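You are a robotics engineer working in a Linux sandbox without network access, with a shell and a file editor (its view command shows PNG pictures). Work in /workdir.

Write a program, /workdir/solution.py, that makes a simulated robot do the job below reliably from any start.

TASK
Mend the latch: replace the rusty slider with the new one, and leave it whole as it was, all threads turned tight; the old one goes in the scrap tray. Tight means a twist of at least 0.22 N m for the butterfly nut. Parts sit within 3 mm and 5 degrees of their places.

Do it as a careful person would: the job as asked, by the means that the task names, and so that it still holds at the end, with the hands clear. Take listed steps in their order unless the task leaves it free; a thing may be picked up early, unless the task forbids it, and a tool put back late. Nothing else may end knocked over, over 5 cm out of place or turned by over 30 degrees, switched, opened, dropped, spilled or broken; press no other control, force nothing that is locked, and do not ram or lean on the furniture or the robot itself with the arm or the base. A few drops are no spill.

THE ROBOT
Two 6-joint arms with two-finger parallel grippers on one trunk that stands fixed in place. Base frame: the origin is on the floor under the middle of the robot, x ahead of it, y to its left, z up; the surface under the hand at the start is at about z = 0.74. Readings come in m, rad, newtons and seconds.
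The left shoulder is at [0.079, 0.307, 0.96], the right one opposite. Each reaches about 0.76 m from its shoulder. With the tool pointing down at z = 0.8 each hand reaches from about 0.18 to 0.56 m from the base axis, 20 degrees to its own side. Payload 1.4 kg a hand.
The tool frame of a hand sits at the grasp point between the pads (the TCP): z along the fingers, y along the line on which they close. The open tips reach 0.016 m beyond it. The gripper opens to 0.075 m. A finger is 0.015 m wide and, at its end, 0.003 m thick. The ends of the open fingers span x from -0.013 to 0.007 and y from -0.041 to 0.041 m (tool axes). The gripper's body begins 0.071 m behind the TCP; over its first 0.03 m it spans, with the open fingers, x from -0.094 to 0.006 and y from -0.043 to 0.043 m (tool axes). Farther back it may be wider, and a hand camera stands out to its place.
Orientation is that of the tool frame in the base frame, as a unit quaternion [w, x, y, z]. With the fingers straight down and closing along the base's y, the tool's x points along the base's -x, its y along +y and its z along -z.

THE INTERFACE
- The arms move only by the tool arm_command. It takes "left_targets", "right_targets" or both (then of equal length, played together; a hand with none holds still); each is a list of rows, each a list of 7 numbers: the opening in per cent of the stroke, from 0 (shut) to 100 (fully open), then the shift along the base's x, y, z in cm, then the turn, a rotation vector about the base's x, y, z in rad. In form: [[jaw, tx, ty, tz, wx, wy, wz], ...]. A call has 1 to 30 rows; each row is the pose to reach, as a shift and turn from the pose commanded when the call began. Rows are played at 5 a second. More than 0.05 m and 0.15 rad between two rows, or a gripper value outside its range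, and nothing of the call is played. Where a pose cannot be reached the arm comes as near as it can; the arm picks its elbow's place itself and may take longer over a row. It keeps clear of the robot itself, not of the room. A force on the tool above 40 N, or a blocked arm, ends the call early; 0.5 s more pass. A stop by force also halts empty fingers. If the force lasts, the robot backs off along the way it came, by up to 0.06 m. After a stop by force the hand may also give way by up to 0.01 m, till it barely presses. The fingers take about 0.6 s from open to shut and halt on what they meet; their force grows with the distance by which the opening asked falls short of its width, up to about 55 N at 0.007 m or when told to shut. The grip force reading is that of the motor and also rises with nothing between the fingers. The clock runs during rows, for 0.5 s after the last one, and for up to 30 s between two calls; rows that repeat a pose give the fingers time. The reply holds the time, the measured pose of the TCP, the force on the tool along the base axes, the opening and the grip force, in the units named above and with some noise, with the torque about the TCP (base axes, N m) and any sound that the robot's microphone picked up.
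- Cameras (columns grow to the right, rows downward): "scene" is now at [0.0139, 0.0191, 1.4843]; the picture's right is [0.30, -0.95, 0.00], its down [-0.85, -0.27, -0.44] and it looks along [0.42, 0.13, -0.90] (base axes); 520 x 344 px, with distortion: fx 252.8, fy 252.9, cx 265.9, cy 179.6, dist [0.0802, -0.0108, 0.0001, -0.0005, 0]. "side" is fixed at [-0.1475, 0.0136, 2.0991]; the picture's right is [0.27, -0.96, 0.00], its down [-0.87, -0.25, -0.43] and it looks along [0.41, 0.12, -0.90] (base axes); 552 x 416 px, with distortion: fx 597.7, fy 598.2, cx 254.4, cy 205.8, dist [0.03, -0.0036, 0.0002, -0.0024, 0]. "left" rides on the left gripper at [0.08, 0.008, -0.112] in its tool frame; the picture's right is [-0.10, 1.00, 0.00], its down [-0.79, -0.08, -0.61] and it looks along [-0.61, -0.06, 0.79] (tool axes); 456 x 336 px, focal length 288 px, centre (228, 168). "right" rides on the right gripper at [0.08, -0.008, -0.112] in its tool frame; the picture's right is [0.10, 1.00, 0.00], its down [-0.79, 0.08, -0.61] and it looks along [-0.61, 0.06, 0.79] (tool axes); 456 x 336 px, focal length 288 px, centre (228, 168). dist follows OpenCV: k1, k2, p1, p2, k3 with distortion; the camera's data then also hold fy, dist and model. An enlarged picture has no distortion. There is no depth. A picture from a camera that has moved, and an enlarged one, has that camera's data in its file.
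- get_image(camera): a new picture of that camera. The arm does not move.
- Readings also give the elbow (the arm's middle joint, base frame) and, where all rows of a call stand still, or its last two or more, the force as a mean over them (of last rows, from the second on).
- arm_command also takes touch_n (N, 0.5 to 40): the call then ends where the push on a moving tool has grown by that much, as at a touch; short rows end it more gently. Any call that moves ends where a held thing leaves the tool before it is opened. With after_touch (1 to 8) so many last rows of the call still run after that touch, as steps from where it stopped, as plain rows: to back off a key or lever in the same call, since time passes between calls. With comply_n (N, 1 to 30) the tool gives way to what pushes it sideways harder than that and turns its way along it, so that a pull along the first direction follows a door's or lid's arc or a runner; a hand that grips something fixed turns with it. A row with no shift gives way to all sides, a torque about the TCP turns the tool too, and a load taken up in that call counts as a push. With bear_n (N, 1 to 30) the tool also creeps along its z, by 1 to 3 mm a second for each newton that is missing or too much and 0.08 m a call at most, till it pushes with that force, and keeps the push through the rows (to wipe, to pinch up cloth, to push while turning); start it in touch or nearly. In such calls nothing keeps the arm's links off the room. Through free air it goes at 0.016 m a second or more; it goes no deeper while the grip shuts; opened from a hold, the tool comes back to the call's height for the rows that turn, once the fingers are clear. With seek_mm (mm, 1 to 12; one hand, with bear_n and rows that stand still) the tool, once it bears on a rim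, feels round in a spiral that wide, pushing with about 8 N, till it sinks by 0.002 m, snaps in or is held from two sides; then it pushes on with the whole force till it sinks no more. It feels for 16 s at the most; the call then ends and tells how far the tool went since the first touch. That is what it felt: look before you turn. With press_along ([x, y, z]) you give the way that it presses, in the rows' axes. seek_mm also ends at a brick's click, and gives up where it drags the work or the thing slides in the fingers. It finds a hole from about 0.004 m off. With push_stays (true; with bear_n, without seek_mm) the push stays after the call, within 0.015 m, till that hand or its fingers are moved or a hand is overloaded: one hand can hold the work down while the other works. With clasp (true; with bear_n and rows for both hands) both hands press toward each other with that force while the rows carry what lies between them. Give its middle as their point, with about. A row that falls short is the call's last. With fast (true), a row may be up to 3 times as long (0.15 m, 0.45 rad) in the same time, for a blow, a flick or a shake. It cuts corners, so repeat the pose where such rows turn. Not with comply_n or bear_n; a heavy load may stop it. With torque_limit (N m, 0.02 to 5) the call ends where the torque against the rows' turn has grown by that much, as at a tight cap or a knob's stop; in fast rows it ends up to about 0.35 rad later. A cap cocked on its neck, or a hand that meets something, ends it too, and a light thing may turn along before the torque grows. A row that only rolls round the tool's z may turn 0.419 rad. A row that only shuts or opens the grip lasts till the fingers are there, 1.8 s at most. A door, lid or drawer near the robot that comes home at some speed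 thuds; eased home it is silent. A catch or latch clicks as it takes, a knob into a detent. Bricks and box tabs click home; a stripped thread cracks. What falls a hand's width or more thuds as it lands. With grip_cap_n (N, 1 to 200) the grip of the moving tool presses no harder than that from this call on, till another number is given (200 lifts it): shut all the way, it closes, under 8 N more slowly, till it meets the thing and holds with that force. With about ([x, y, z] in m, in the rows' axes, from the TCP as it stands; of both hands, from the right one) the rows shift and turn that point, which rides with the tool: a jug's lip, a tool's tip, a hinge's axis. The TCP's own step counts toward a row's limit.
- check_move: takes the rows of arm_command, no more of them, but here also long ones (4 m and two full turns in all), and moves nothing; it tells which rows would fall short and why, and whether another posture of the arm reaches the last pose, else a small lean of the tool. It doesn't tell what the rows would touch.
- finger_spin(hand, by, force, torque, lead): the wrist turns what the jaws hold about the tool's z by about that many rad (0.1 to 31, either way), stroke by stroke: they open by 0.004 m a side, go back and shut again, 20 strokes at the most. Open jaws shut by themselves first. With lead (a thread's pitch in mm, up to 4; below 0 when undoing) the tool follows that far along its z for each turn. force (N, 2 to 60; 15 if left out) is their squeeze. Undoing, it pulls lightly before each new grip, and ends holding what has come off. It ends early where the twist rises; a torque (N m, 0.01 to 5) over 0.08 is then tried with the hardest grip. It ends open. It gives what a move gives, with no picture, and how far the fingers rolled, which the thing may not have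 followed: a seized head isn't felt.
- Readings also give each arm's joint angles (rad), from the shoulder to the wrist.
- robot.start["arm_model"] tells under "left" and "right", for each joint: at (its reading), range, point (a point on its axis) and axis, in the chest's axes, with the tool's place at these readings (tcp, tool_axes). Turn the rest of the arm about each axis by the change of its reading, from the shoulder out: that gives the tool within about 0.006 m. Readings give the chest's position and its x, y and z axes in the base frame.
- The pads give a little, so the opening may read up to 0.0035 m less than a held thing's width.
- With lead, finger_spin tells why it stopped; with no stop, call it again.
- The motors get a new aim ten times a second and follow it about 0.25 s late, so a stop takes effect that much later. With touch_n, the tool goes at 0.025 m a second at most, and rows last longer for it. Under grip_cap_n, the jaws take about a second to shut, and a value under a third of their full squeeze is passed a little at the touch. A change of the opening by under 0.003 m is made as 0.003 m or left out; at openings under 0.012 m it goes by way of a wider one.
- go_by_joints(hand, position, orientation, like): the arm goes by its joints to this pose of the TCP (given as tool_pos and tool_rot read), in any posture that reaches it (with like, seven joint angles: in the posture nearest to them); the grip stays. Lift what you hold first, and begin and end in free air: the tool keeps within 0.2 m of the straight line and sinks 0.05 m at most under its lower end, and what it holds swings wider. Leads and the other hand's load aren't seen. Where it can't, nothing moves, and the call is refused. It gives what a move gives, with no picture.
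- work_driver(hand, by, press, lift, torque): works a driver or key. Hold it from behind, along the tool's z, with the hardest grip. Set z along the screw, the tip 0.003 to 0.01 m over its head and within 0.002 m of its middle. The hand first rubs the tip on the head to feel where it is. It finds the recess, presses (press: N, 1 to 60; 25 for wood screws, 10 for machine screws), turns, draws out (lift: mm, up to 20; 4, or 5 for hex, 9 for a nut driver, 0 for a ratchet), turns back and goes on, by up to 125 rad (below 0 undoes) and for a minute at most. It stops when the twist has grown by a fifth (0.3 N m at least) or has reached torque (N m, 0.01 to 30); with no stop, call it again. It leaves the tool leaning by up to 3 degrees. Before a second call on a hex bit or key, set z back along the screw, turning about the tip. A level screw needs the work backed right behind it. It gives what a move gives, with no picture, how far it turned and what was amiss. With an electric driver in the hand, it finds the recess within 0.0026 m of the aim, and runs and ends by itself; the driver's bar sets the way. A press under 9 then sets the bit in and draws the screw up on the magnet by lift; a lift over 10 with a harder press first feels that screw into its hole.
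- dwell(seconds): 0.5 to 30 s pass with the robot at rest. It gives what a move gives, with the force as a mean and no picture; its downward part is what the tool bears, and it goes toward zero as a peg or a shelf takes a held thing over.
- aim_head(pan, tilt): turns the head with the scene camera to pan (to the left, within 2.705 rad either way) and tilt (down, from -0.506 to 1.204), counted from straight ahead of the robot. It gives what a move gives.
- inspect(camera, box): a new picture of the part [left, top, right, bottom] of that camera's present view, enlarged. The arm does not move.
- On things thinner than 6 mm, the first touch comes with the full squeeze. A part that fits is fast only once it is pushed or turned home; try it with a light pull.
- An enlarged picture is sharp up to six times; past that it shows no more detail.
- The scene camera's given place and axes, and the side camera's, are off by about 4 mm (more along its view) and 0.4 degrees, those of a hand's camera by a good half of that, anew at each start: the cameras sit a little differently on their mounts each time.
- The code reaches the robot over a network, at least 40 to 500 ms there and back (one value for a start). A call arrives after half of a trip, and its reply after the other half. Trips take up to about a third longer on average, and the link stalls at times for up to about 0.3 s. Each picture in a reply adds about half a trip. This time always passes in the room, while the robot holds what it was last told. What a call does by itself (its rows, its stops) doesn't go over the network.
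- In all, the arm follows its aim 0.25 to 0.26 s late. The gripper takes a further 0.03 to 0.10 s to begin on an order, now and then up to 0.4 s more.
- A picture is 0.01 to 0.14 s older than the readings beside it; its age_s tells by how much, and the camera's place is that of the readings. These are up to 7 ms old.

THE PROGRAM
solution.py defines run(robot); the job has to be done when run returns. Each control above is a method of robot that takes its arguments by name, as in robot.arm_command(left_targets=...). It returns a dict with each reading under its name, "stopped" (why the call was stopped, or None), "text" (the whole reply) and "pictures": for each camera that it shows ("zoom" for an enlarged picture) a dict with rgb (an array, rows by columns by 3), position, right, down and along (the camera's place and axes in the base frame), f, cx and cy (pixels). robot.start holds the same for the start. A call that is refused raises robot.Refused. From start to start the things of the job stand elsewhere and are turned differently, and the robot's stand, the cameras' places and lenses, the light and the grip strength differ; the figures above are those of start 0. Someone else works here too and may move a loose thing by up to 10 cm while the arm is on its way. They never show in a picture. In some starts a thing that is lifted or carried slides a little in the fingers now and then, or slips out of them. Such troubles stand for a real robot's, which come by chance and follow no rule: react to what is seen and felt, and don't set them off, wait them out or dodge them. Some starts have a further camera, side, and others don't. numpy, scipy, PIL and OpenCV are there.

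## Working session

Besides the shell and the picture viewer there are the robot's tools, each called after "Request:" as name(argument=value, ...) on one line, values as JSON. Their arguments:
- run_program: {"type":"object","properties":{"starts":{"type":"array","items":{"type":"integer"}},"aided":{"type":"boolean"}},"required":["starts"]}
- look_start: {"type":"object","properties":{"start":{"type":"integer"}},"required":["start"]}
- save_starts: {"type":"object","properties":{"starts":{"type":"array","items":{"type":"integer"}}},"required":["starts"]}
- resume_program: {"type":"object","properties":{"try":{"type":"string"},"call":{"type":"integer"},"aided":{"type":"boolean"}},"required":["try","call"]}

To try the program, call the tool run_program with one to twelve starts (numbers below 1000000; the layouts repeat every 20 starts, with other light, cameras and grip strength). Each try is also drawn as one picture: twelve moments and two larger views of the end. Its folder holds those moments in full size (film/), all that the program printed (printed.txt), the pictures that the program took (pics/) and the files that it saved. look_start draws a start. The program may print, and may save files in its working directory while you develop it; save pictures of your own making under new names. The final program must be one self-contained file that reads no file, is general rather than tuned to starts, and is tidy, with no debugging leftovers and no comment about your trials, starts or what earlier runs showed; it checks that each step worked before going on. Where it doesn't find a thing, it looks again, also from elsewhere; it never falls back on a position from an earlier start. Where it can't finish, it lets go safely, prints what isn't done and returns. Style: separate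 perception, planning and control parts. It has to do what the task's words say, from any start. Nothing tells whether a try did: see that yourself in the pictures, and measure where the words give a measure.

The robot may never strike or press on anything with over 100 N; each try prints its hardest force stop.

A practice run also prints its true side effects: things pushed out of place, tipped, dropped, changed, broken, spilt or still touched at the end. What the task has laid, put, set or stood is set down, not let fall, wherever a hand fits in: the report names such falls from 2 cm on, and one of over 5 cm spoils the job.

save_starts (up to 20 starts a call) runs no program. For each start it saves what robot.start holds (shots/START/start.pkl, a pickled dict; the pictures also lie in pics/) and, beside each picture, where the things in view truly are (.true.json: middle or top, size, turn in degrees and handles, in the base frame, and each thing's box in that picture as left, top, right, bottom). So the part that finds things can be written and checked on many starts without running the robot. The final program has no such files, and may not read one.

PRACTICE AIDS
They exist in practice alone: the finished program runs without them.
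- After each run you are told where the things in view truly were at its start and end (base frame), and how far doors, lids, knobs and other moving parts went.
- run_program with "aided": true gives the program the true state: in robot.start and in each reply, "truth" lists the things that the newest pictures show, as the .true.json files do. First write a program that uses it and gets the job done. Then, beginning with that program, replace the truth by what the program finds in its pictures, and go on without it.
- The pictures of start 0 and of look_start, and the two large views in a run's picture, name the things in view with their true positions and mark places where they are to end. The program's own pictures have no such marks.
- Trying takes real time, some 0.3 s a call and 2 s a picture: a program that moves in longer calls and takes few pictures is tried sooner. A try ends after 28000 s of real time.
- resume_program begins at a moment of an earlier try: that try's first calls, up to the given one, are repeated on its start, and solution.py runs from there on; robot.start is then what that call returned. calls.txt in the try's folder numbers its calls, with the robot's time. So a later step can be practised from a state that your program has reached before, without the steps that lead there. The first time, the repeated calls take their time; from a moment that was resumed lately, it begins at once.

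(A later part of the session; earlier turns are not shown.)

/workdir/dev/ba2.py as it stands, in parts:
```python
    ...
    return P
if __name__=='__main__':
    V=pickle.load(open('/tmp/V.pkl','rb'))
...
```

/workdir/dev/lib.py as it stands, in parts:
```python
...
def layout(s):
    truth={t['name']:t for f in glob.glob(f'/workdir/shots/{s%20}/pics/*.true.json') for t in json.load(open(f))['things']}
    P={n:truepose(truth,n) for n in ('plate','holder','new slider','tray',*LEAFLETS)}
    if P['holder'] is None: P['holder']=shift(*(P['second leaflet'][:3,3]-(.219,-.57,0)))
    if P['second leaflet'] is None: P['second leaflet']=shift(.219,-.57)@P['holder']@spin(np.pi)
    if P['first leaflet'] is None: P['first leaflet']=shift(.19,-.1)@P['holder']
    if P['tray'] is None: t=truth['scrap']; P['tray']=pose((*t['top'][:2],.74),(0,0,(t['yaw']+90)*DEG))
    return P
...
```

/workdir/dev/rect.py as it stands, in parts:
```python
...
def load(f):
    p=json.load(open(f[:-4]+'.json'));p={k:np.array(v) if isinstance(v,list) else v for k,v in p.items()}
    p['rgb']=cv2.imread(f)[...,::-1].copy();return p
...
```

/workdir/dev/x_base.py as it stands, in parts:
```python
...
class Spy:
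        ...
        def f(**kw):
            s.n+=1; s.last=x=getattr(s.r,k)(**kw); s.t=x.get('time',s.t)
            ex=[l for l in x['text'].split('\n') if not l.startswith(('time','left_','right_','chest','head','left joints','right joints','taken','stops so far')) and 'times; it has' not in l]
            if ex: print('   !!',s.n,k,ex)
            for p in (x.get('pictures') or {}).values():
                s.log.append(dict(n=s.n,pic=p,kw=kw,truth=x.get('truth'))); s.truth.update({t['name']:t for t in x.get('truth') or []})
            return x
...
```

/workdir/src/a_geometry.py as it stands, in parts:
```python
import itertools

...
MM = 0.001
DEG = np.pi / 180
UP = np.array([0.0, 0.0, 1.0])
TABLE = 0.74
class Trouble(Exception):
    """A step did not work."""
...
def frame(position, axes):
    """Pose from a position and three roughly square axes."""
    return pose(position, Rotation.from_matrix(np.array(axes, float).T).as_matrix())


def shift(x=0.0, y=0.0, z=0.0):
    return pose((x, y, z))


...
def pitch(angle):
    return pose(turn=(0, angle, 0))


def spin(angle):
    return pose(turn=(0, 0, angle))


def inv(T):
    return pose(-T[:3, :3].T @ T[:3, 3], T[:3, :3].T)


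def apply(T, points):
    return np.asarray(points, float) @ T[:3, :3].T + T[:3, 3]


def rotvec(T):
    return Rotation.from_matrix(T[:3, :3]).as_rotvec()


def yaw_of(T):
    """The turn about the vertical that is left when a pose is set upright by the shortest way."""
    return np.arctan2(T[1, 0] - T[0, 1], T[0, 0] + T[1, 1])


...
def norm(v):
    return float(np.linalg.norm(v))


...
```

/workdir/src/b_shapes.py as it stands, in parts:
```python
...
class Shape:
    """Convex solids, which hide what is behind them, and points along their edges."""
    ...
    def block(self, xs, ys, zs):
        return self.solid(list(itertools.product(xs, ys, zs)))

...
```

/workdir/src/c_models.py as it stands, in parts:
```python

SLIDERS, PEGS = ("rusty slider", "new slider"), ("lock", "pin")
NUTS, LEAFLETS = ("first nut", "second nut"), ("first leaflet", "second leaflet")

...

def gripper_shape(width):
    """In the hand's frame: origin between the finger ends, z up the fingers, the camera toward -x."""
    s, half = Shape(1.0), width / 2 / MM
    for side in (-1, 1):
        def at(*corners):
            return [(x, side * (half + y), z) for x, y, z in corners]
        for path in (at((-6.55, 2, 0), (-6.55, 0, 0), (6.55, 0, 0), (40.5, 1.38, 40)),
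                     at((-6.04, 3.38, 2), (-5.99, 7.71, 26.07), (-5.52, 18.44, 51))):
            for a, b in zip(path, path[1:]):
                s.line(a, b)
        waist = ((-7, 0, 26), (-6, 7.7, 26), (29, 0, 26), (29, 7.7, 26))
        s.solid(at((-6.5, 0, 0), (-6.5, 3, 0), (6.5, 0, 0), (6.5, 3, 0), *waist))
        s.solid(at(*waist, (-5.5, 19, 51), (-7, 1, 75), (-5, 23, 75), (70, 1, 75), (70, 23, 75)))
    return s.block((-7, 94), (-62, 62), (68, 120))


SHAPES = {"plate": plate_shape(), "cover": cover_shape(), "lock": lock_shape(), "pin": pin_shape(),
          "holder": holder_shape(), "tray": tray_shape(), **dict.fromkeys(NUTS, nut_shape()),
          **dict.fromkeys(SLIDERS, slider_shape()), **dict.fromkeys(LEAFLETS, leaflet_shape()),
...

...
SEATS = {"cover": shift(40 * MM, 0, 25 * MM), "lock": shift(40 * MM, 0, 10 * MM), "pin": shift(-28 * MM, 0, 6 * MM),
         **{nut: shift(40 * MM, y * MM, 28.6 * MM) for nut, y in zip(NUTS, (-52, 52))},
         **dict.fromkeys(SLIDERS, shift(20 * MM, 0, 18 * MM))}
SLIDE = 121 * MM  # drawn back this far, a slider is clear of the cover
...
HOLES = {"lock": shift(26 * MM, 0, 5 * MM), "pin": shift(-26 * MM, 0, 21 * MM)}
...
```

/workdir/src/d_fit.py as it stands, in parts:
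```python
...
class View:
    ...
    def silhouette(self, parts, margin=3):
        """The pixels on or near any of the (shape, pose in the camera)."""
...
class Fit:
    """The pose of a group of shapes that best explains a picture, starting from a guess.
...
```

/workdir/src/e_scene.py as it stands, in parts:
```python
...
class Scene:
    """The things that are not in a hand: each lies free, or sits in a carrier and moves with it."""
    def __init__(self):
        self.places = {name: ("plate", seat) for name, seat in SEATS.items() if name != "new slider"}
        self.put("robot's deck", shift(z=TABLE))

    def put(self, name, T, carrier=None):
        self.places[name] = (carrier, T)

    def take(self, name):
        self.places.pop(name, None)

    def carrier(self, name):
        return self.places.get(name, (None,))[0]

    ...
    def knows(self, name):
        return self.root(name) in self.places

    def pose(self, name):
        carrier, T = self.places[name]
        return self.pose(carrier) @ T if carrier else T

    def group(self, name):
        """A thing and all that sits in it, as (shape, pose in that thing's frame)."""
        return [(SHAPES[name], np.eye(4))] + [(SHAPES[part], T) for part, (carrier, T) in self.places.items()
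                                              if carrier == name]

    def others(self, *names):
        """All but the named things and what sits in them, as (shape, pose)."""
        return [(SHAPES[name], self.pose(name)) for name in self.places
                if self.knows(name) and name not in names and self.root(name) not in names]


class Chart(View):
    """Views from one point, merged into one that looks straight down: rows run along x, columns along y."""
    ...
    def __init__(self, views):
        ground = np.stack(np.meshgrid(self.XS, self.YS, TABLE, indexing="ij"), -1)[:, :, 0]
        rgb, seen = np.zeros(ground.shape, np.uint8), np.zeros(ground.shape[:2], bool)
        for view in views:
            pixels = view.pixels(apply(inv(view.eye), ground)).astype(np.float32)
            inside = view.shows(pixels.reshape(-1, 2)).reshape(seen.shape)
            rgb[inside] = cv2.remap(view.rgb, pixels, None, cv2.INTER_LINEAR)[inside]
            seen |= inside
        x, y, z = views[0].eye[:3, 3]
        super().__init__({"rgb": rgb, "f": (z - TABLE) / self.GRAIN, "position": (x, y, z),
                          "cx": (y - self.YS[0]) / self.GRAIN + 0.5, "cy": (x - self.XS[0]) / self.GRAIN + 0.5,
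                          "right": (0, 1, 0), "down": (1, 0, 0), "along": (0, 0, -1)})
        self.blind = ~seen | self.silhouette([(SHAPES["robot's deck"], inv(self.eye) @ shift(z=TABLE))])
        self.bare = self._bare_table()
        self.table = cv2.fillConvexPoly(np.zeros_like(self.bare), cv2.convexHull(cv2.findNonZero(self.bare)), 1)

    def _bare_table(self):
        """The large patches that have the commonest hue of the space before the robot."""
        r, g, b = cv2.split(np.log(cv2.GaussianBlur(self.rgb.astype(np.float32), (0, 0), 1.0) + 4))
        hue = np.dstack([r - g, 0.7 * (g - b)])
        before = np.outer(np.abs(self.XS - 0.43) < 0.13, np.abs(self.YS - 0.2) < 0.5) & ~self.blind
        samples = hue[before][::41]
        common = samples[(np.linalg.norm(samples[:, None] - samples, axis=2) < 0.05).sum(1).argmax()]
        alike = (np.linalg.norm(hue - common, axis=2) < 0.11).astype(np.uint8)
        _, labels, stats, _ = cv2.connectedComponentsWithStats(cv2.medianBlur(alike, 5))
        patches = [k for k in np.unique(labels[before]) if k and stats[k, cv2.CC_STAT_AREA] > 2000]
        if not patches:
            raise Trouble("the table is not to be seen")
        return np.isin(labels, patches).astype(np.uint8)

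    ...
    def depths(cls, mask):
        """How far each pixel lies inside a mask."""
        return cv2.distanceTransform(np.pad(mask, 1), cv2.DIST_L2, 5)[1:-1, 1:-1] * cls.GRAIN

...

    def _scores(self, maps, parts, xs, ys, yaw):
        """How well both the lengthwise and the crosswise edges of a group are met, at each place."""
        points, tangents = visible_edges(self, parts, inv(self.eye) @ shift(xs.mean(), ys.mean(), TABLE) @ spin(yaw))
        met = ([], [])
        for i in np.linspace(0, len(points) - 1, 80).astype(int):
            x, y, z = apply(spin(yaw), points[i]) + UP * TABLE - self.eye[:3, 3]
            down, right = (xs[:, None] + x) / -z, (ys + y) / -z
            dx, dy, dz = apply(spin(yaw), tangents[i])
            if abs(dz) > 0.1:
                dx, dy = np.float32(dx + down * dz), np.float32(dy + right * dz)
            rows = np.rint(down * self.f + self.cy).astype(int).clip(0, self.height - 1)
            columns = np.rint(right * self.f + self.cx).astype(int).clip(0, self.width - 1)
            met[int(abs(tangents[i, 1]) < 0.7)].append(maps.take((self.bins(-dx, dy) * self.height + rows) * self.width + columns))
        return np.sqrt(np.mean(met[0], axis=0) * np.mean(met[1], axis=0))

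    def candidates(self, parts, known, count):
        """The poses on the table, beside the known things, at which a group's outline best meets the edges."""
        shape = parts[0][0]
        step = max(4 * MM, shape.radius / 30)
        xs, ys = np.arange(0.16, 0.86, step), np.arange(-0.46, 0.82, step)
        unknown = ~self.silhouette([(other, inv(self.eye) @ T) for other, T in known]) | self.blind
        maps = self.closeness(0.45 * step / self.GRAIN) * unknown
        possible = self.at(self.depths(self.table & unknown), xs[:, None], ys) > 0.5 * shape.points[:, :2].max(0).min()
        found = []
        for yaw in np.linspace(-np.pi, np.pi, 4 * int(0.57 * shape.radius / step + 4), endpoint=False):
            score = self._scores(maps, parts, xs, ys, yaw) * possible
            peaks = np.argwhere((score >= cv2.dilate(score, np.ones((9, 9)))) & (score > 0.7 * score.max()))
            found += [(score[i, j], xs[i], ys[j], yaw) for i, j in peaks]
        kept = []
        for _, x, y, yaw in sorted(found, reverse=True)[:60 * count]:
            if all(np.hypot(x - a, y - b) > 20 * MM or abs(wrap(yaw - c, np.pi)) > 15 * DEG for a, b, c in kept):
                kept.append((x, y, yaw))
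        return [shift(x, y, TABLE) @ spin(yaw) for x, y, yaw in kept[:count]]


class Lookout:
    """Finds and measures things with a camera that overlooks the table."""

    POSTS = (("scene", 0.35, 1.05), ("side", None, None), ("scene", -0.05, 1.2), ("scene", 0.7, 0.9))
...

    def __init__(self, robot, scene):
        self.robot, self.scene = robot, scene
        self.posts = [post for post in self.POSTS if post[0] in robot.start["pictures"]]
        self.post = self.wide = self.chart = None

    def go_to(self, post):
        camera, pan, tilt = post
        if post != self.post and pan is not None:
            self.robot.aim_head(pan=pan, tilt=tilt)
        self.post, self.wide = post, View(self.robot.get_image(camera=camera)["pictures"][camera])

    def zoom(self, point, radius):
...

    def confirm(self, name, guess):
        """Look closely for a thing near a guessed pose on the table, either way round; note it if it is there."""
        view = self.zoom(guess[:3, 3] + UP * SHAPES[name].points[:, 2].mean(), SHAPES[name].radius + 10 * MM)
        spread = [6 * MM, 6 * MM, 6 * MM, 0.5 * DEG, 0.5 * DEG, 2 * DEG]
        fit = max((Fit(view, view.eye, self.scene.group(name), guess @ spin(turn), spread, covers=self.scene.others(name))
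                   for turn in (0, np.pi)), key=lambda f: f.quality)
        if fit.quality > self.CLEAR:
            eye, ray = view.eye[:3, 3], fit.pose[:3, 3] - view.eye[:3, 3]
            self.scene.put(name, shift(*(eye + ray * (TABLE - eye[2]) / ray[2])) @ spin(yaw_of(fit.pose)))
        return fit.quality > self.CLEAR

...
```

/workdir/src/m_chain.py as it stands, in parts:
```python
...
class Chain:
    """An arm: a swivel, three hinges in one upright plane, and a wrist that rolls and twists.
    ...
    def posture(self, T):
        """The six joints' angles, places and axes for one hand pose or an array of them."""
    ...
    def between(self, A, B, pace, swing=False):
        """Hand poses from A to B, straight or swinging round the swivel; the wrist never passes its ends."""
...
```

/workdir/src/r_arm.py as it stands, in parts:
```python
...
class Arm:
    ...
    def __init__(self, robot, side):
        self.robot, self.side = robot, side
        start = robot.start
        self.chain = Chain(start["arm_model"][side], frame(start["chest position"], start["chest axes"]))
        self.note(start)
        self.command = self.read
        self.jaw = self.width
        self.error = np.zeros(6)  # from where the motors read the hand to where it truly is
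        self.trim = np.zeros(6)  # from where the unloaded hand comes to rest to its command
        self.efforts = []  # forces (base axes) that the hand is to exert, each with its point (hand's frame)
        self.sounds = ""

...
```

View /workdir/v/a.png

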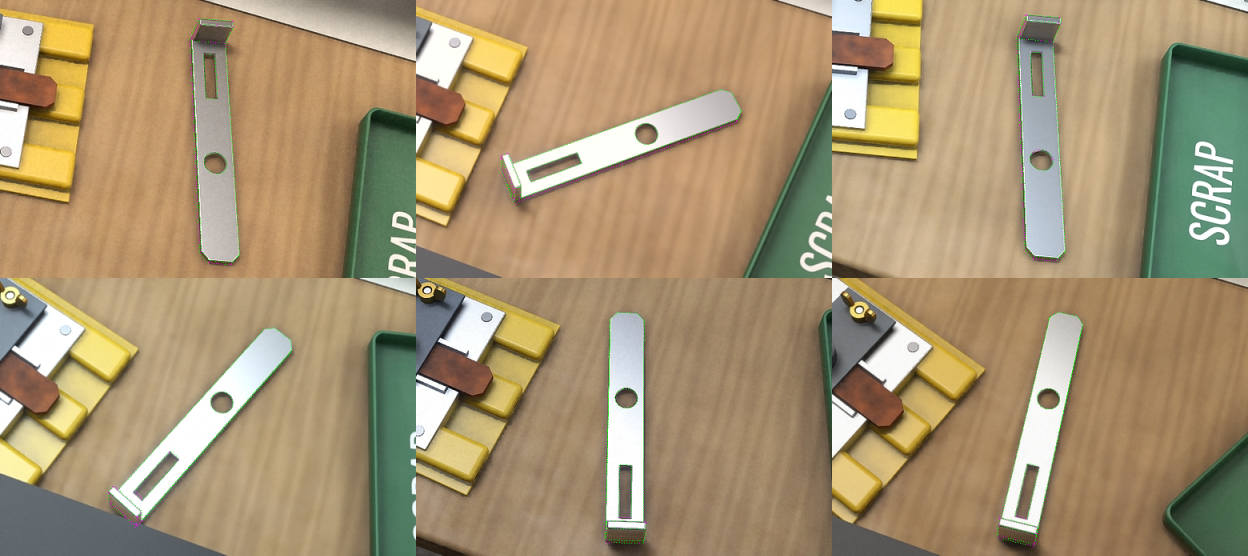

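```bash
cd /workdir/dev && python3 - <<'E'
p='/workdir/src/e_scene.py';s=open(p).read()
a=s.index('    def confirm')
s=s[:a]+'''    def examine(self, name, guess):
        """Look closely for a thing near a guessed pose on the table, either way round: the fit's quality, and the pose."""
        if name in SLIDERS and (self.chart.redness(guess) > 0) != (name == "rusty slider"):
            return 0.0, guess
        view = self.zoom(guess[:3, 3] + UP * SHAPES[name].points[:, 2].mean(), SHAPES[name].radius + 10 * MM)
        spread = [6 * MM, 6 * MM, 6 * MM, 0.5 * DEG, 0.5 * DEG, 2 * DEG]
        fit = max((Fit(view, view.eye, self.scene.group(name), guess @ spin(turn), spread, covers=self.scene.others(name))
                   for turn in (0, np.pi)), key=lambda f: f.quality)
        eye, ray = view.eye[:3, 3], fit.pose[:3, 3] - view.eye[:3, 3]
        return fit.quality, shift(*(eye + ray * (TABLE - eye[2]) / ray[2])) @ spin(yaw_of(fit.pose))

    def find(self, name):
        best = self.LIKELY
        for guess in self.chart.candidates(self.scene.group(name), self.scene.others(name), 4):
            quality, T = self.examine(name, guess)
            if quality > best:
                best = quality
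                self.scene.put(name, T)
            if best > self.SURE:
                break
        return self.scene.knows(name)

    def survey(self, names):
        """Find these things anew, from one post after another; returns those that were not found."""
        for name in names:
            self.scene.take(name)
        for post in self.posts:
            self.go_to(post)
            self.chart = Chart([self.wide] + [self.zoom((x, y, TABLE), 0.2) for x in (0.58, 0.32) for y in (-0.18, 0.58, 0.2)])
            names = [name for name in names if not self.find(name)]
            if post == self.posts[0]:
                self.scene.ground = self.chart.ground(self.scene.others())
            if not names:
                break
        return names
'''
s=s.replace("CLEAR = 0.4  # the least quality of a fit to a thing that is really there","LIKELY, SURE = 0.42, 0.53  # qualities of a fit")
s=s.replace('''        alike = (np.linalg.norm(hue - common, axis=2) < 0.11).astype(np.uint8)
''','''        self.hue = hue - common
        alike = (np.linalg.norm(self.hue, axis=2) < 0.11).astype(np.uint8)
''')
s=s.replace('''    def _scores(self''','''    def covered_by(self, things, margin=3):
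        return self.silhouette([(shape, inv(self.eye) @ T) for shape, T in things], margin) & ~self.blind

    def ground(self, known):
        """The part of the table that is bare but for the known things."""
        return self.table & (self.bare | self.covered_by(known, 5))

    def redness(self, T):
        """How much redder than the table a slider at this pose is."""
        x, y, _ = apply(T, np.outer(np.linspace(-30, 90, 25), (MM, 0, 0))).T
        return np.median(self.at(self.hue, x, y)[:, 0])

    def _scores(self''').replace("unknown = ~self.silhouette([(other, inv(self.eye) @ T) for other, T in known]) | self.blind","unknown = ~self.covered_by(known)")
s=s.replace('''~seen | self.silhouette([(SHAPES["robot's deck"], inv(self.eye) @ shift(z=TABLE))])''','''~seen | self.covered_by([(SHAPES["robot"], shift(z=TABLE))])''')
s=s.replace('''        self.put("robot's deck", shift(z=TABLE))
''','''        self.put("robot", shift(z=TABLE))
        self.ground = None  # a mask of the chart: where the table is clear of unknown things
''')
open(p,'w').write(s)
p='/workdir/src/c_models.py';s=open(p).read()
s=s.replace('''"robot's deck": Shape().block((-150, 155), (-445, 445), (115, 135))}''','''"robot": robot_shape()}''')
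s=s.replace('''def gripper_shape''','''def robot_shape():
    """The deck that carries the arms, and their swivels."""
    s = Shape().block((-150, 155), (-445, 445), (115, 135))
    return s.block((0, 115), (255, 360), (135, 260)).block((0, 115), (-360, -255), (135, 260))


def gripper_shape''')
open(p,'w').write(s)
E
cat > ../src/n_space.py <<'E'


# ======================================================================================
# Planning 2: keeping clear of things
# ======================================================================================

def lattice(*levels):
    """Points that fill a stack of rectangles (z, x0, x1, y0, y1 in mm), the closer the lower they lie."""
    levels, points = np.array(levels, float), []
    z = levels[0, 0]
    while z < levels[-1, 0]:
        spacing = 5 + 0.16 * z
        _, x0, x1, y0, y1 = (np.interp(z, levels[:, 0], column) for column in levels.T)
        points += itertools.product(*(np.linspace(a, b, int((b - a) / spacing) + 2) for a, b in ((x0, x1), (y0, y1))), [z])
        z += spacing
    return np.array(points) * MM


class Space:
    """The room that is left between some things, given as (shape, pose)."""

    FINGER = lattice((0, -6.5, 6.5, 0, 3), (26, -7, 29, 0, 8), (51, -7, 50, 0, 19), (68, -7, 64, 0, 22))
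    BODY = np.vstack([lattice((68, -7, 94, -48, 48), (100, -7, 94, -62, 62), (130, 9, 79, -35, 35), (160, 9, 79, -35, 35)),
                      lattice((100, -105, -55, -32, 32), (165, -105, -30, -32, 32))])

    def __init__(self, things):
        self.solids = [planes @ inv(T) for shape, T in things for planes in shape.solids]
        corners = [apply(T, c) for shape, T in things for c in shape.corners]
        self.bounds = np.array([(c.min(0) - 40 * MM, c.max(0) + 40 * MM) for c in corners])

    def clearance(self, points, margins=0.0):
        """The least distance from any point to any thing, less that point's margin; 30 mm at the most."""
        near = ((points > self.bounds[:, :1]) & (points < self.bounds[:, 1:])).all(2)
        margins = np.broadcast_to(margins, len(points))
        return min([30 * MM] + [((planes[:, :3] @ points[some].T + planes[:, 3:]).max(0) - margins[some]).min()
                                for planes, some in zip(self.solids, near) if some.any()])

    def around_hand(self, chain, T, opening):
        """The clearance of fingers, gripper, camera and wrist."""
        finger = self.FINGER + (0, opening / 2, 0)
        points = np.vstack([finger, finger * (1, -1, 1), self.BODY])
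        _, places, axes = chain.posture(T)
        wrist = places[4] + np.outer(np.linspace(-60, 60, 5) * MM, axes[4])
        return min(self.clearance(apply(T, points), 0.06 * points[:, 2]), self.clearance(wrist, 42 * MM),
                   apply(T, self.BODY)[:, 2].min() - TABLE - 6 * MM)

    def around_thing(self, name, T):
        points = SHAPES[name].points
        return self.clearance(apply(T, points[::len(points) // 120 + 1]))

    def route(self, chain, start, end, opening, load=None, hold=None):
        """The clearest way for a hand, as (pose, whether to swing there): up and in, across, and out and down."""
        def clearance(T):
            return min(self.around_hand(chain, T, opening), self.around_thing(load, T @ hold) if load else 1)

        def corner(T, level, radius):
            out = (T[:3, 3] - chain.base) * (1, 1, 0)
            return shift(*(out * min(0, radius / norm(out) - 1) + UP * max(0, TABLE + level - T[2, 3]))) @ T
        ends = [(T[:3, 3], clearance(T) - 1 * MM) for T in (start, end)]
        least_room = min(0.06, chain.room(start), chain.room(end)) - 0.01
        best, best_legs = -16 * MM, None
        for level, radius, swing in sorted(itertools.product((0, 0.1, 0.125, 0.16, 0.21), (0.6, 0.44, 0.38, 0.32, 0.26), (False, True)),
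                                           key=lambda way: way[0] - way[1]):
            legs = [(corner(start, level, radius), False), (corner(end, level, radius), swing), (end, False)]
            path = [start]
            for T, swung in legs:
                path += chain.between(path[-1], T, 20 * MM, swung)
            worst = 0 if chain.room(np.array(path)).min() > least_room else best
            for T in path[::2] + path[1::2]:
                if worst <= best:
                    break
                worst = min(worst, clearance(T) - min(18 * MM, *(gap_there + 0.3 * norm(T[:3, 3] - at) for at, gap_there in ends)))
            if worst > best:
                best, best_legs = worst, legs
            if best >= 0:
                break
        if best_legs is None:
            raise Trouble("there is no clear way for the hand")
        return best_legs
E
cat > ../src/o_plan.py <<'E'


# ======================================================================================
# Planning 3: which hand takes a thing how, and where it is put down on the way
# ======================================================================================

Grip = namedtuple("Grip", "pose width opening cost")  # the hand's pose in the thing's frame
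Spot = namedtuple("Spot", "carrier place cost", defaults=[0.0])  # a pose in a carrier, or (None) on the table
HOVER = 48 * MM  # a hand comes and goes this far above its grip


def grips_for(name):
    def family(middle, depth, turns, width, opening, leans=(0, -10, 10, -20, 20, -30, 30, -40), cost=0.0):
        return [Grip(shift(*np.array(middle) * MM) @ spin(turn * DEG) @ pitch(lean * DEG) @ shift(z=-depth * MM),
                     width * MM, opening * MM, cost + (lean / 35) ** 2) for turn in turns for lean in leans]
    if name in SLIDERS:
        return family((-102, 0, 20), 10, (90, -90), 6, 26) + family((-7, 0, 7), 6.2, (0, 180), 30, 48, (0, -15, 15, -30), 2.0)
    if name in NUTS:
        return family((0, 0, 17), 7, (90, -90), 38, 55, (0, -10, 10, -20, 20))
    return {"lock": family((0, 0, 46), 7.5, range(0, 360, 15), 24, 40), "pin": family((0, 0, 31), 7.5, range(0, 360, 15), 15, 32),
            "holder": family((0, 0, 30), 10, (0, 180), 60, 75)}[name]


def passage(name, spot):
    """The poses, in the spot's carrier, through which a thing is taken from a spot into free air."""
    poses = [spot.place]
    if name in NUTS:
        return [spot.place @ spin(-angle) for angle in (0, 0.4, 0.8)] + [shift(z=HOVER) @ spot.place @ spin(-0.6)]
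    if name in SLIDERS and spot.carrier == "plate":
        poses = [SEATS[name] @ shift(-part * SLIDE) for part in (0, 0.3, 0.6, 0.8, 1)]
    return poses + [shift(z=height) @ poses[-1] for height in (HOVER / 2, HOVER)]


class Planner:
    """Chooses hands, grips and resting places."""

    CHANGE = 3.0  # the cost of putting a thing down and taking it anew

    def __init__(self, scene, chains):
        self.scene, self.chains = scene, chains

    def poses(self, name, spot):
        return (self.scene.pose(spot.carrier) if spot.carrier else np.eye(4)) @ np.array(passage(name, spot))

    def rests(self, name, xs, ys, yaws):
        """Those of a grid of poses at which a thing finds room on the table."""
        free = self.scene.ground.copy()
        for shape, T in self.scene.others(name, "robot"):
            corners = (apply(T, np.vstack(shape.corners))[:, 1::-1] - (Chart.YS[0], Chart.XS[0])) / Chart.GRAIN
            cv2.fillConvexPoly(free, cv2.convexHull(np.rint(corners).astype(np.int32)), 0)
        x, y, yaw = (a.reshape(-1, 1) for a in np.meshgrid(xs, ys, yaws))
        half_length, half_width = SHAPES[name].points[:, :2].max(0)
        along = np.linspace(-1, 1, 9) * (half_length - 0.6 * half_width)
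        margin = Chart.at(Chart.depths(free), x + along * np.cos(yaw), y + along * np.sin(yaw)).min(1) - half_width
        return [Spot(None, pose((x[i, 0], y[i, 0], TABLE), (0, 0, yaw[i, 0])), max(0, 1.6 - margin[i] / (20 * MM)))
                for i in np.flatnonzero(margin > 11 * MM)]

    def reach_costs(self, poses, ways):
        """For things' passages (n, m, 4, 4) and each (side, grip): how hard the arm has to stretch."""
        room = np.array([self.chains[side].room(poses @ grip.pose).min(1) for side, grip in ways]).T
        return np.where(room > 0.09, (np.maximum(0.32 - room, 0) / 0.14) ** 2, np.inf)

    def clutter_cost(self, name, spot, side, grip, space):
        """How narrowly hand and thing pass the other things at a spot."""
        poses, chain = self.poses(name, spot), self.chains[side]
        opening = grip.width + 10 * MM if spot.carrier == "tray" else grip.opening
        if min(space.around_hand(chain, T @ grip.pose, opening) for T in [*poses, shift(z=HOVER) @ poses[0]]) < 0:
            return np.inf
        space = Space(self.scene.others(name, spot.carrier)) if spot.carrier else space
        least = min(min(space.around_hand(chain, T @ grip.pose, opening), space.around_thing(name, T)) for T in poses)
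        return np.inf if least < 3 * MM else (max(0, 15 * MM - least) / (8 * MM)) ** 2

    def choose_grip(self, name):
        """The best (side, grip) for working on a thing where it is, and its cost."""
        spot, space = Spot(*self.scene.places[name]), Space(self.scene.others(name))
        ways = list(itertools.product(self.chains, grips_for(name)))
        costs = self.reach_costs(self.poses(name, spot)[None], ways)[0] + [grip.cost for _, grip in ways]
        for k in np.flatnonzero(costs < np.inf):
            costs[k] += self.clutter_cost(name, spot, *ways[k], space)
        return (*ways[costs.argmin()], costs.min())

    def next_move(self, name, goals):
        """The first (side, grip, spot) of the cheapest chain of moves that takes a thing to one of the goals."""
        ways, space = list(itertools.product(self.chains, grips_for(name))), Space(self.scene.others(name))
        groups = [[Spot(*self.scene.places[name])], goals]
        if name in SLIDERS:
            groups.append(self.rests(name, np.arange(0.2, 0.62, 0.02), np.arange(-0.36, 0.76, 0.015), np.arange(0, 360, 10) * DEG))
        spots = [spot for group in groups for spot in group]
        costs = np.vstack([self.reach_costs(np.array([self.poses(name, spot) for spot in group]), ways) for group in groups if group])
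        costs += np.add.outer([spot.cost for spot in spots], [grip.cost for _, grip in ways]) / 2
        checked = set()
        while True:
            chain = self._cheapest(costs, len(goals))
            if not chain:
                raise Trouble(f"no hand can take the {name} where it has to go")
            unchecked = [pair for pair in chain if pair not in checked]
            if not unchecked:
                return (*ways[chain[1][1]], spots[chain[1][0]])
            for i, k in unchecked:
                costs[i, k] += self.clutter_cost(name, spots[i], *ways[k], space)
            checked.update(unchecked)

    def _cheapest(self, costs, goals):
        """The (spot, way) pairs, taking and putting in turn, from spot 0 to one of the next few spots."""
        to_go = np.full(len(costs), np.inf)
        to_go[1:1 + goals] = 0
        stages = []
        for _ in range(4):
            putting = costs + to_go[:, None]
            taking = costs + putting.min(0)
            stages.append((taking, putting))
            to_go = np.minimum(to_go, taking.min(1) + self.CHANGE)
        chain, at = [], 0
        while to_go[0] < np.inf and not 1 <= at <= goals:
            taking, putting = stages.pop()
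            way = taking[at].argmin()
            chain += [(at, way), (putting[:, way].argmin(), way)]
            at = chain[-1][0]
        return chain

    def goals(self, name, carrier):
        """The spots that a thing may end at in a carrier."""
        if carrier == "tray":
            return [Spot(carrier, shift(0, y * MM, 4 * MM) @ spin((way + turn) * DEG) @ shift(5 * MM), abs(y) / 20 + abs(turn) / 10)
                    for way in (0, 180) for y, turn in ((0, 0), (-14, 0), (14, 0), (0, -8), (0, 8))]
        if name in SLIDERS:
            return [Spot(carrier, SEATS[name])]
        place = HOLES[name] if carrier == "holder" else SEATS[name]
        return [Spot(carrier, place @ spin(turn * DEG), 20.0 * (carrier == "plate" and turn > 0)) for turn in range(0, 360, 15)]
E
sed -i 's/^import itertools$/import itertools\nfrom collections import namedtuple/' ../src/a_geometry.py
cat > plan_t.py <<'E'
from lib import *
st=pickle.load(open('/workdir/shots/0/start.pkl','rb'))
chains={s:Chain(st['arm_model'][s],frame(st['chest position'],st['chest axes'])) for s in('left','right')}
def mkscene(P):
    sc=Scene()
    for n,T in P.items(): sc.put(n,T)
    h=P['second leaflet'][:3,3]-(.219,-.57,0)
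    sc.ground=np.outer(Chart.XS>max(.2,h[0]-.24),(Chart.YS<h[1]+.24)&(Chart.YS>h[1]-.94)).astype('u1')
    return sc
def gname(g): return f"w{g.width*1000:.0f}/{yaw_of(g.pose)/DEG:.0f}/{rotvec(spin(-yaw_of(g.pose))@g.pose)[1]/DEG:.0f}"
def sim(P):
    sc=mkscene(P); pl=Planner(sc,chains); out=[]; at={s:c.parked for s,c in chains.items()}
    def go(side,T,op,load=None,hold=None):
        o='left' if side=='right' else 'right'
        if not np.allclose(at[o],chains[o].parked): Space(sc.others()).route(chains[o],at[o],chains[o].parked,.04); at[o]=chains[o].parked
        Space(sc.others()).route(chains[side],at[side],T,op,load,hold); at[side]=T
    for name,car in (('lock','holder'),('pin','holder'),('rusty slider','tray'),('new slider','plate'),('pin','plate'),(NUTS[0],0),(NUTS[1],0),('lock','plate')):
        try:
            if not car: s,g,c=pl.choose_grip(name); out.append(f'nut:{s[0]}{gname(g)}={c:.1f}'); continue
            for k in range(5):
                if sc.carrier(name)==car: break
                s,g,sp=pl.next_move(name,pl.goals(name,car))
                A=pl.poses(name,Spot(*sc.places[name])); B=pl.poses(name,sp)
                if not (name in PEGS and car=='plate'): out.append(f"{name[:3]}:{s[0]}{gname(g)}"+('' if sp.carrier else '>(%.0f,%.0f,%.0f)'%(*sp.place[:2,3]*100,yaw_of(sp.place)/DEG))+'r%.2f'%min(chains[s].room(np.vstack([A,B])@g.pose)))
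                go(s,shift(z=HOVER)@A[0]@g.pose,g.opening); sc.take(name); at[s]=A[-1]@g.pose
                go(s,B[-1]@g.pose,g.width,name,inv(g.pose)); sc.put(name,sp.place,sp.carrier); at[s]=shift(z=HOVER)@B[0]@g.pose
        except Trouble as t:
            out.append(f'!!{name}:{str(t)[:12]}'); sp=pl.goals(name,car)[0]; sc.put(name,sp.place,car)
    return out
if __name__=='__main__':
    print(chains['left'].knuckle,chains['left'].wrist,chains['left'].limits/DEG,chains['left'].base*1000)
    for s in map(int,sys.argv[1:]):
        t=time.time(); print(s,*sim(layout(s)),'%.0fs'%(time.time()-t),flush=True)
E
export OMP_NUM_THREADS=1 OPENBLAS_NUM_THREADS=1; timeout 500 python3 plan_t.py 0 1 2 3
```

```text
(4.025038123113556e-09+0.07399223990144406j) [0.  0.  0.2] [[-173.   148. ]
 [-178.    28. ]
 [ -11.8  161.2]
 [-164.2   11.8]
 [ -88.    88. ]
 [-118.   118. ]] [ 60.  299.9   0. ]
0 loc:lw24/0/0r0.33 pin:lw15/0/0r0.35 rus:lw6/90/0>(32,57,50)r0.50 rus:lw6/-90/-20r0.25 new:lw30/180/0r0.30 nut:lw38/90/0=0.0 nut:lw38/90/0=0.0 4s
1 loc:lw24/0/0r0.33 pin:lw15/0/0r0.35 rus:lw6/90/-10>(30,54,-120)r0.46 rus:lw6/-90/0r0.29 new:lw30/0/0r0.46 nut:lw38/90/0=0.0 nut:lw38/90/0=0.0 3s
2 loc:lw24/0/0r0.33 pin:lw15/0/0r0.50 rus:lw6/90/-20>(34,-1,180)r0.35 rus:rw6/-90/-10r0.31 new:lw6/90/-30r0.13 nut:lw38/90/0=0.0 nut:lw38/90/0=0.0 4s
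3 loc:lw24/0/-30r0.35 pin:lw15/75/10r0.29 rus:lw6/90/0>(36,60,50)r0.51 rus:lw6/-90/-20r0.29 new:lw30/0/0r0.19 nut:lw38/90/0=0.0 nut:lw38/90/0=0.0 3s
```

```bash
cd /workdir/dev && sed -i 's/spacing = 5 + 0.16 \* z/spacing = 3 + 0.18 * z/' ../src/n_space.py && sed -i 's/shift(z=HOVER) @ poses\[0\]\]) < 0:/shift(z=HOVER) @ poses[0]]) < 0.5 * MM:/' ../src/o_plan.py; export OMP_NUM_THREADS=1 OPENBLAS_NUM_THREADS=1; (timeout 500 python3 plan_t.py $(seq 0 9) > /tmp/p1 &  timeout 500 python3 plan_t.py $(seq 10 19) > /tmp/p2; wait); tail -qn 10 /tmp/p1 /tmp/p2
```

```text
0 loc:lw24/0/0r0.33 pin:lw15/0/0r0.35 rus:lw6/90/0>(32,57,50)r0.50 rus:lw6/-90/-20r0.25 new:rw6/90/0>(40,-1,-30)r0.37 new:lw6/90/0r0.32 nut:lw38/90/0=0.0 nut:lw38/90/0=0.0 5s
1 loc:lw24/0/0r0.33 pin:lw15/0/0r0.35 rus:lw6/90/-20>(30,54,-120)r0.49 rus:lw6/-90/0r0.29 new:lw6/-90/0>(44,0,-40)r0.57 new:lw6/90/-20r0.48 nut:lw38/90/0=0.0 nut:lw38/90/0=0.0 6s
2 loc:lw24/0/0r0.33 pin:lw15/0/0r0.50 rus:lw6/90/-20>(34,-1,180)r0.35 rus:rw6/-90/-10r0.31 new:lw6/90/-30r0.13 nut:lw38/90/0=0.0 nut:lw38/90/0=0.0 5s
3 loc:lw24/0/-30r0.35 pin:lw15/75/10r0.29 rus:lw6/90/0>(36,60,50)r0.51 rus:lw6/-90/-20r0.29 new:rw6/90/0>(38,2,-30)r0.32 new:lw6/90/0r0.35 nut:lw38/90/0=0.0 nut:lw38/90/0=0.0 4s
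4 loc:lw24/15/-30r0.39 pin:lw15/75/10r0.29 rus:lw6/90/-30r0.29 new:lw6/90/-40r0.17 nut:lw38/90/0=0.0 nut:lw38/90/0=0.0 3s
5 loc:lw24/0/0r0.35 pin:lw15/0/0r0.50 rus:lw6/90/-10>(26,60,-90)r0.42 rus:lw6/90/-40r0.33 new:lw6/90/10>(38,0,-40)r0.64 new:lw6/90/-10r0.46 nut:lw38/90/10=0.1 nut:lw38/90/0=0.0 5s
6 loc:lw24/0/-30r0.38 pin:lw15/0/10r0.26 rus:lw6/90/-10>(34,-6,-90)r0.36 rus:rw6/90/0r0.34 new:rw6/90/0>(42,-6,-40)r0.39 new:lw6/90/-10r0.36 nut:lw38/90/0=0.0 nut:lw38/90/-10=0.1 4s
7 loc:lw24/0/0r0.35 pin:lw15/0/0r0.50 rus:lw6/90/-40r0.33 new:lw30/0/0>(30,62,60)r0.46 new:lw6/90/0r0.47 nut:lw38/90/0=0.0 nut:lw38/90/-10=0.1 4s
8 loc:lw24/0/-30r0.38 pin:lw15/0/10r0.26 rus:lw6/90/0>(34,5,-90)r0.51 rus:rw6/90/-30r0.28 new:rw30/180/-15>(36,-1,-80)r0.41 new:lw6/90/0r0.51 nut:lw38/90/0=0.0 nut:lw38/90/-20=0.3 4s
9 loc:lw24/0/0r0.33 pin:lw15/0/0r0.35 rus:lw6/90/10r0.17 new:lw6/90/-30r0.30 nut:lw38/90/0=0.0 nut:lw38/90/-10=0.1 3s
10 loc:lw24/0/0r0.40 pin:lw15/0/0r0.33 rus:lw6/90/-10>(34,75,10)r0.35 rus:lw6/90/-20r0.29 new:lw30/0/15>(32,3,-140)r0.44 new:lw6/90/-10r0.59 nut:lw38/90/20=0.3 nut:lw38/90/0=0.0 5s
11 loc:lw24/165/-20r0.27 pin:lw15/0/0r0.28 rus:lw6/90/-30r0.27 new:lw6/90/-10r0.37 nut:lw38/90/0=0.0 nut:lw38/90/0=0.0 3s
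12 loc:lw24/75/10r0.29 pin:lw15/0/0r0.35 rus:lw6/90/0>(30,60,60)r0.44 rus:lw6/-90/0r0.34 new:lw6/90/-10r0.12 nut:lw38/90/0=0.0 nut:lw38/90/0=0.0 4s
13 loc:lw24/75/10r0.29 pin:lw15/0/0r0.33 !!rusty slider:no hand can  !!new slider:no hand can  nut:lw38/90/0=0.0 nut:lw38/90/0=0.0 4s
14 loc:lw24/0/0r0.35 pin:lw15/15/0r0.48 !!rusty slider:no hand can  !!new slider:no hand can  nut:lw38/90/10=0.1 nut:lw38/90/0=0.0 3s
15 loc:lw24/0/0r0.33 pin:lw15/0/0r0.35 rus:lw6/90/0>(34,39,-170)r0.50 rus:lw6/-90/-30r0.32 new:rw30/180/-15>(34,-7,-170)r0.46 new:lw6/90/-20r0.27 nut:lw38/90/0=0.0 nut:lw38/90/0=0.0 6s
16 loc:lw24/0/0r0.43 pin:lw15/0/0r0.58 rus:lw6/90/-20>(36,-10,-150)r0.28 rus:rw6/-90/0r0.37 new:rw6/-90/10>(32,-7,-140)r0.41 new:lw6/90/-10r0.39 nut:lw38/90/0=0.0 nut:lw38/90/0=0.0 4s
17 loc:lw24/0/-20r0.32 pin:lw15/0/0r0.32 rus:lw6/90/0>(40,38,-170)r0.42 rus:lw6/-90/-30r0.39 new:lw6/-90/0>(40,38,10)r0.48 new:lw6/90/0r0.62 nut:lw38/90/0=0.0 nut:lw38/90/-10=0.1 5s
18 loc:lw24/15/10r0.26 pin:lw15/0/0r0.34 rus:lw6/90/0>(30,-1,-90)r0.40 rus:rw6/90/0r0.30 new:rw6/90/0>(40,-7,-40)r0.48 new:lw6/90/0r0.40 nut:lw38/90/0=0.0 nut:lw38/90/-10=0.1 5s
19 loc:lw24/0/-30r0.35 pin:lw15/75/10r0.29 rus:lw6/90/0>(30,-15,-90)r0.43 rus:rw6/90/0r0.64 new:lw6/-90/0>(38,3,-30)r0.60 new:lw6/90/0r0.39 nut:lw38/90/0=0.0 nut:lw38/90/0=0.0 5s
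```

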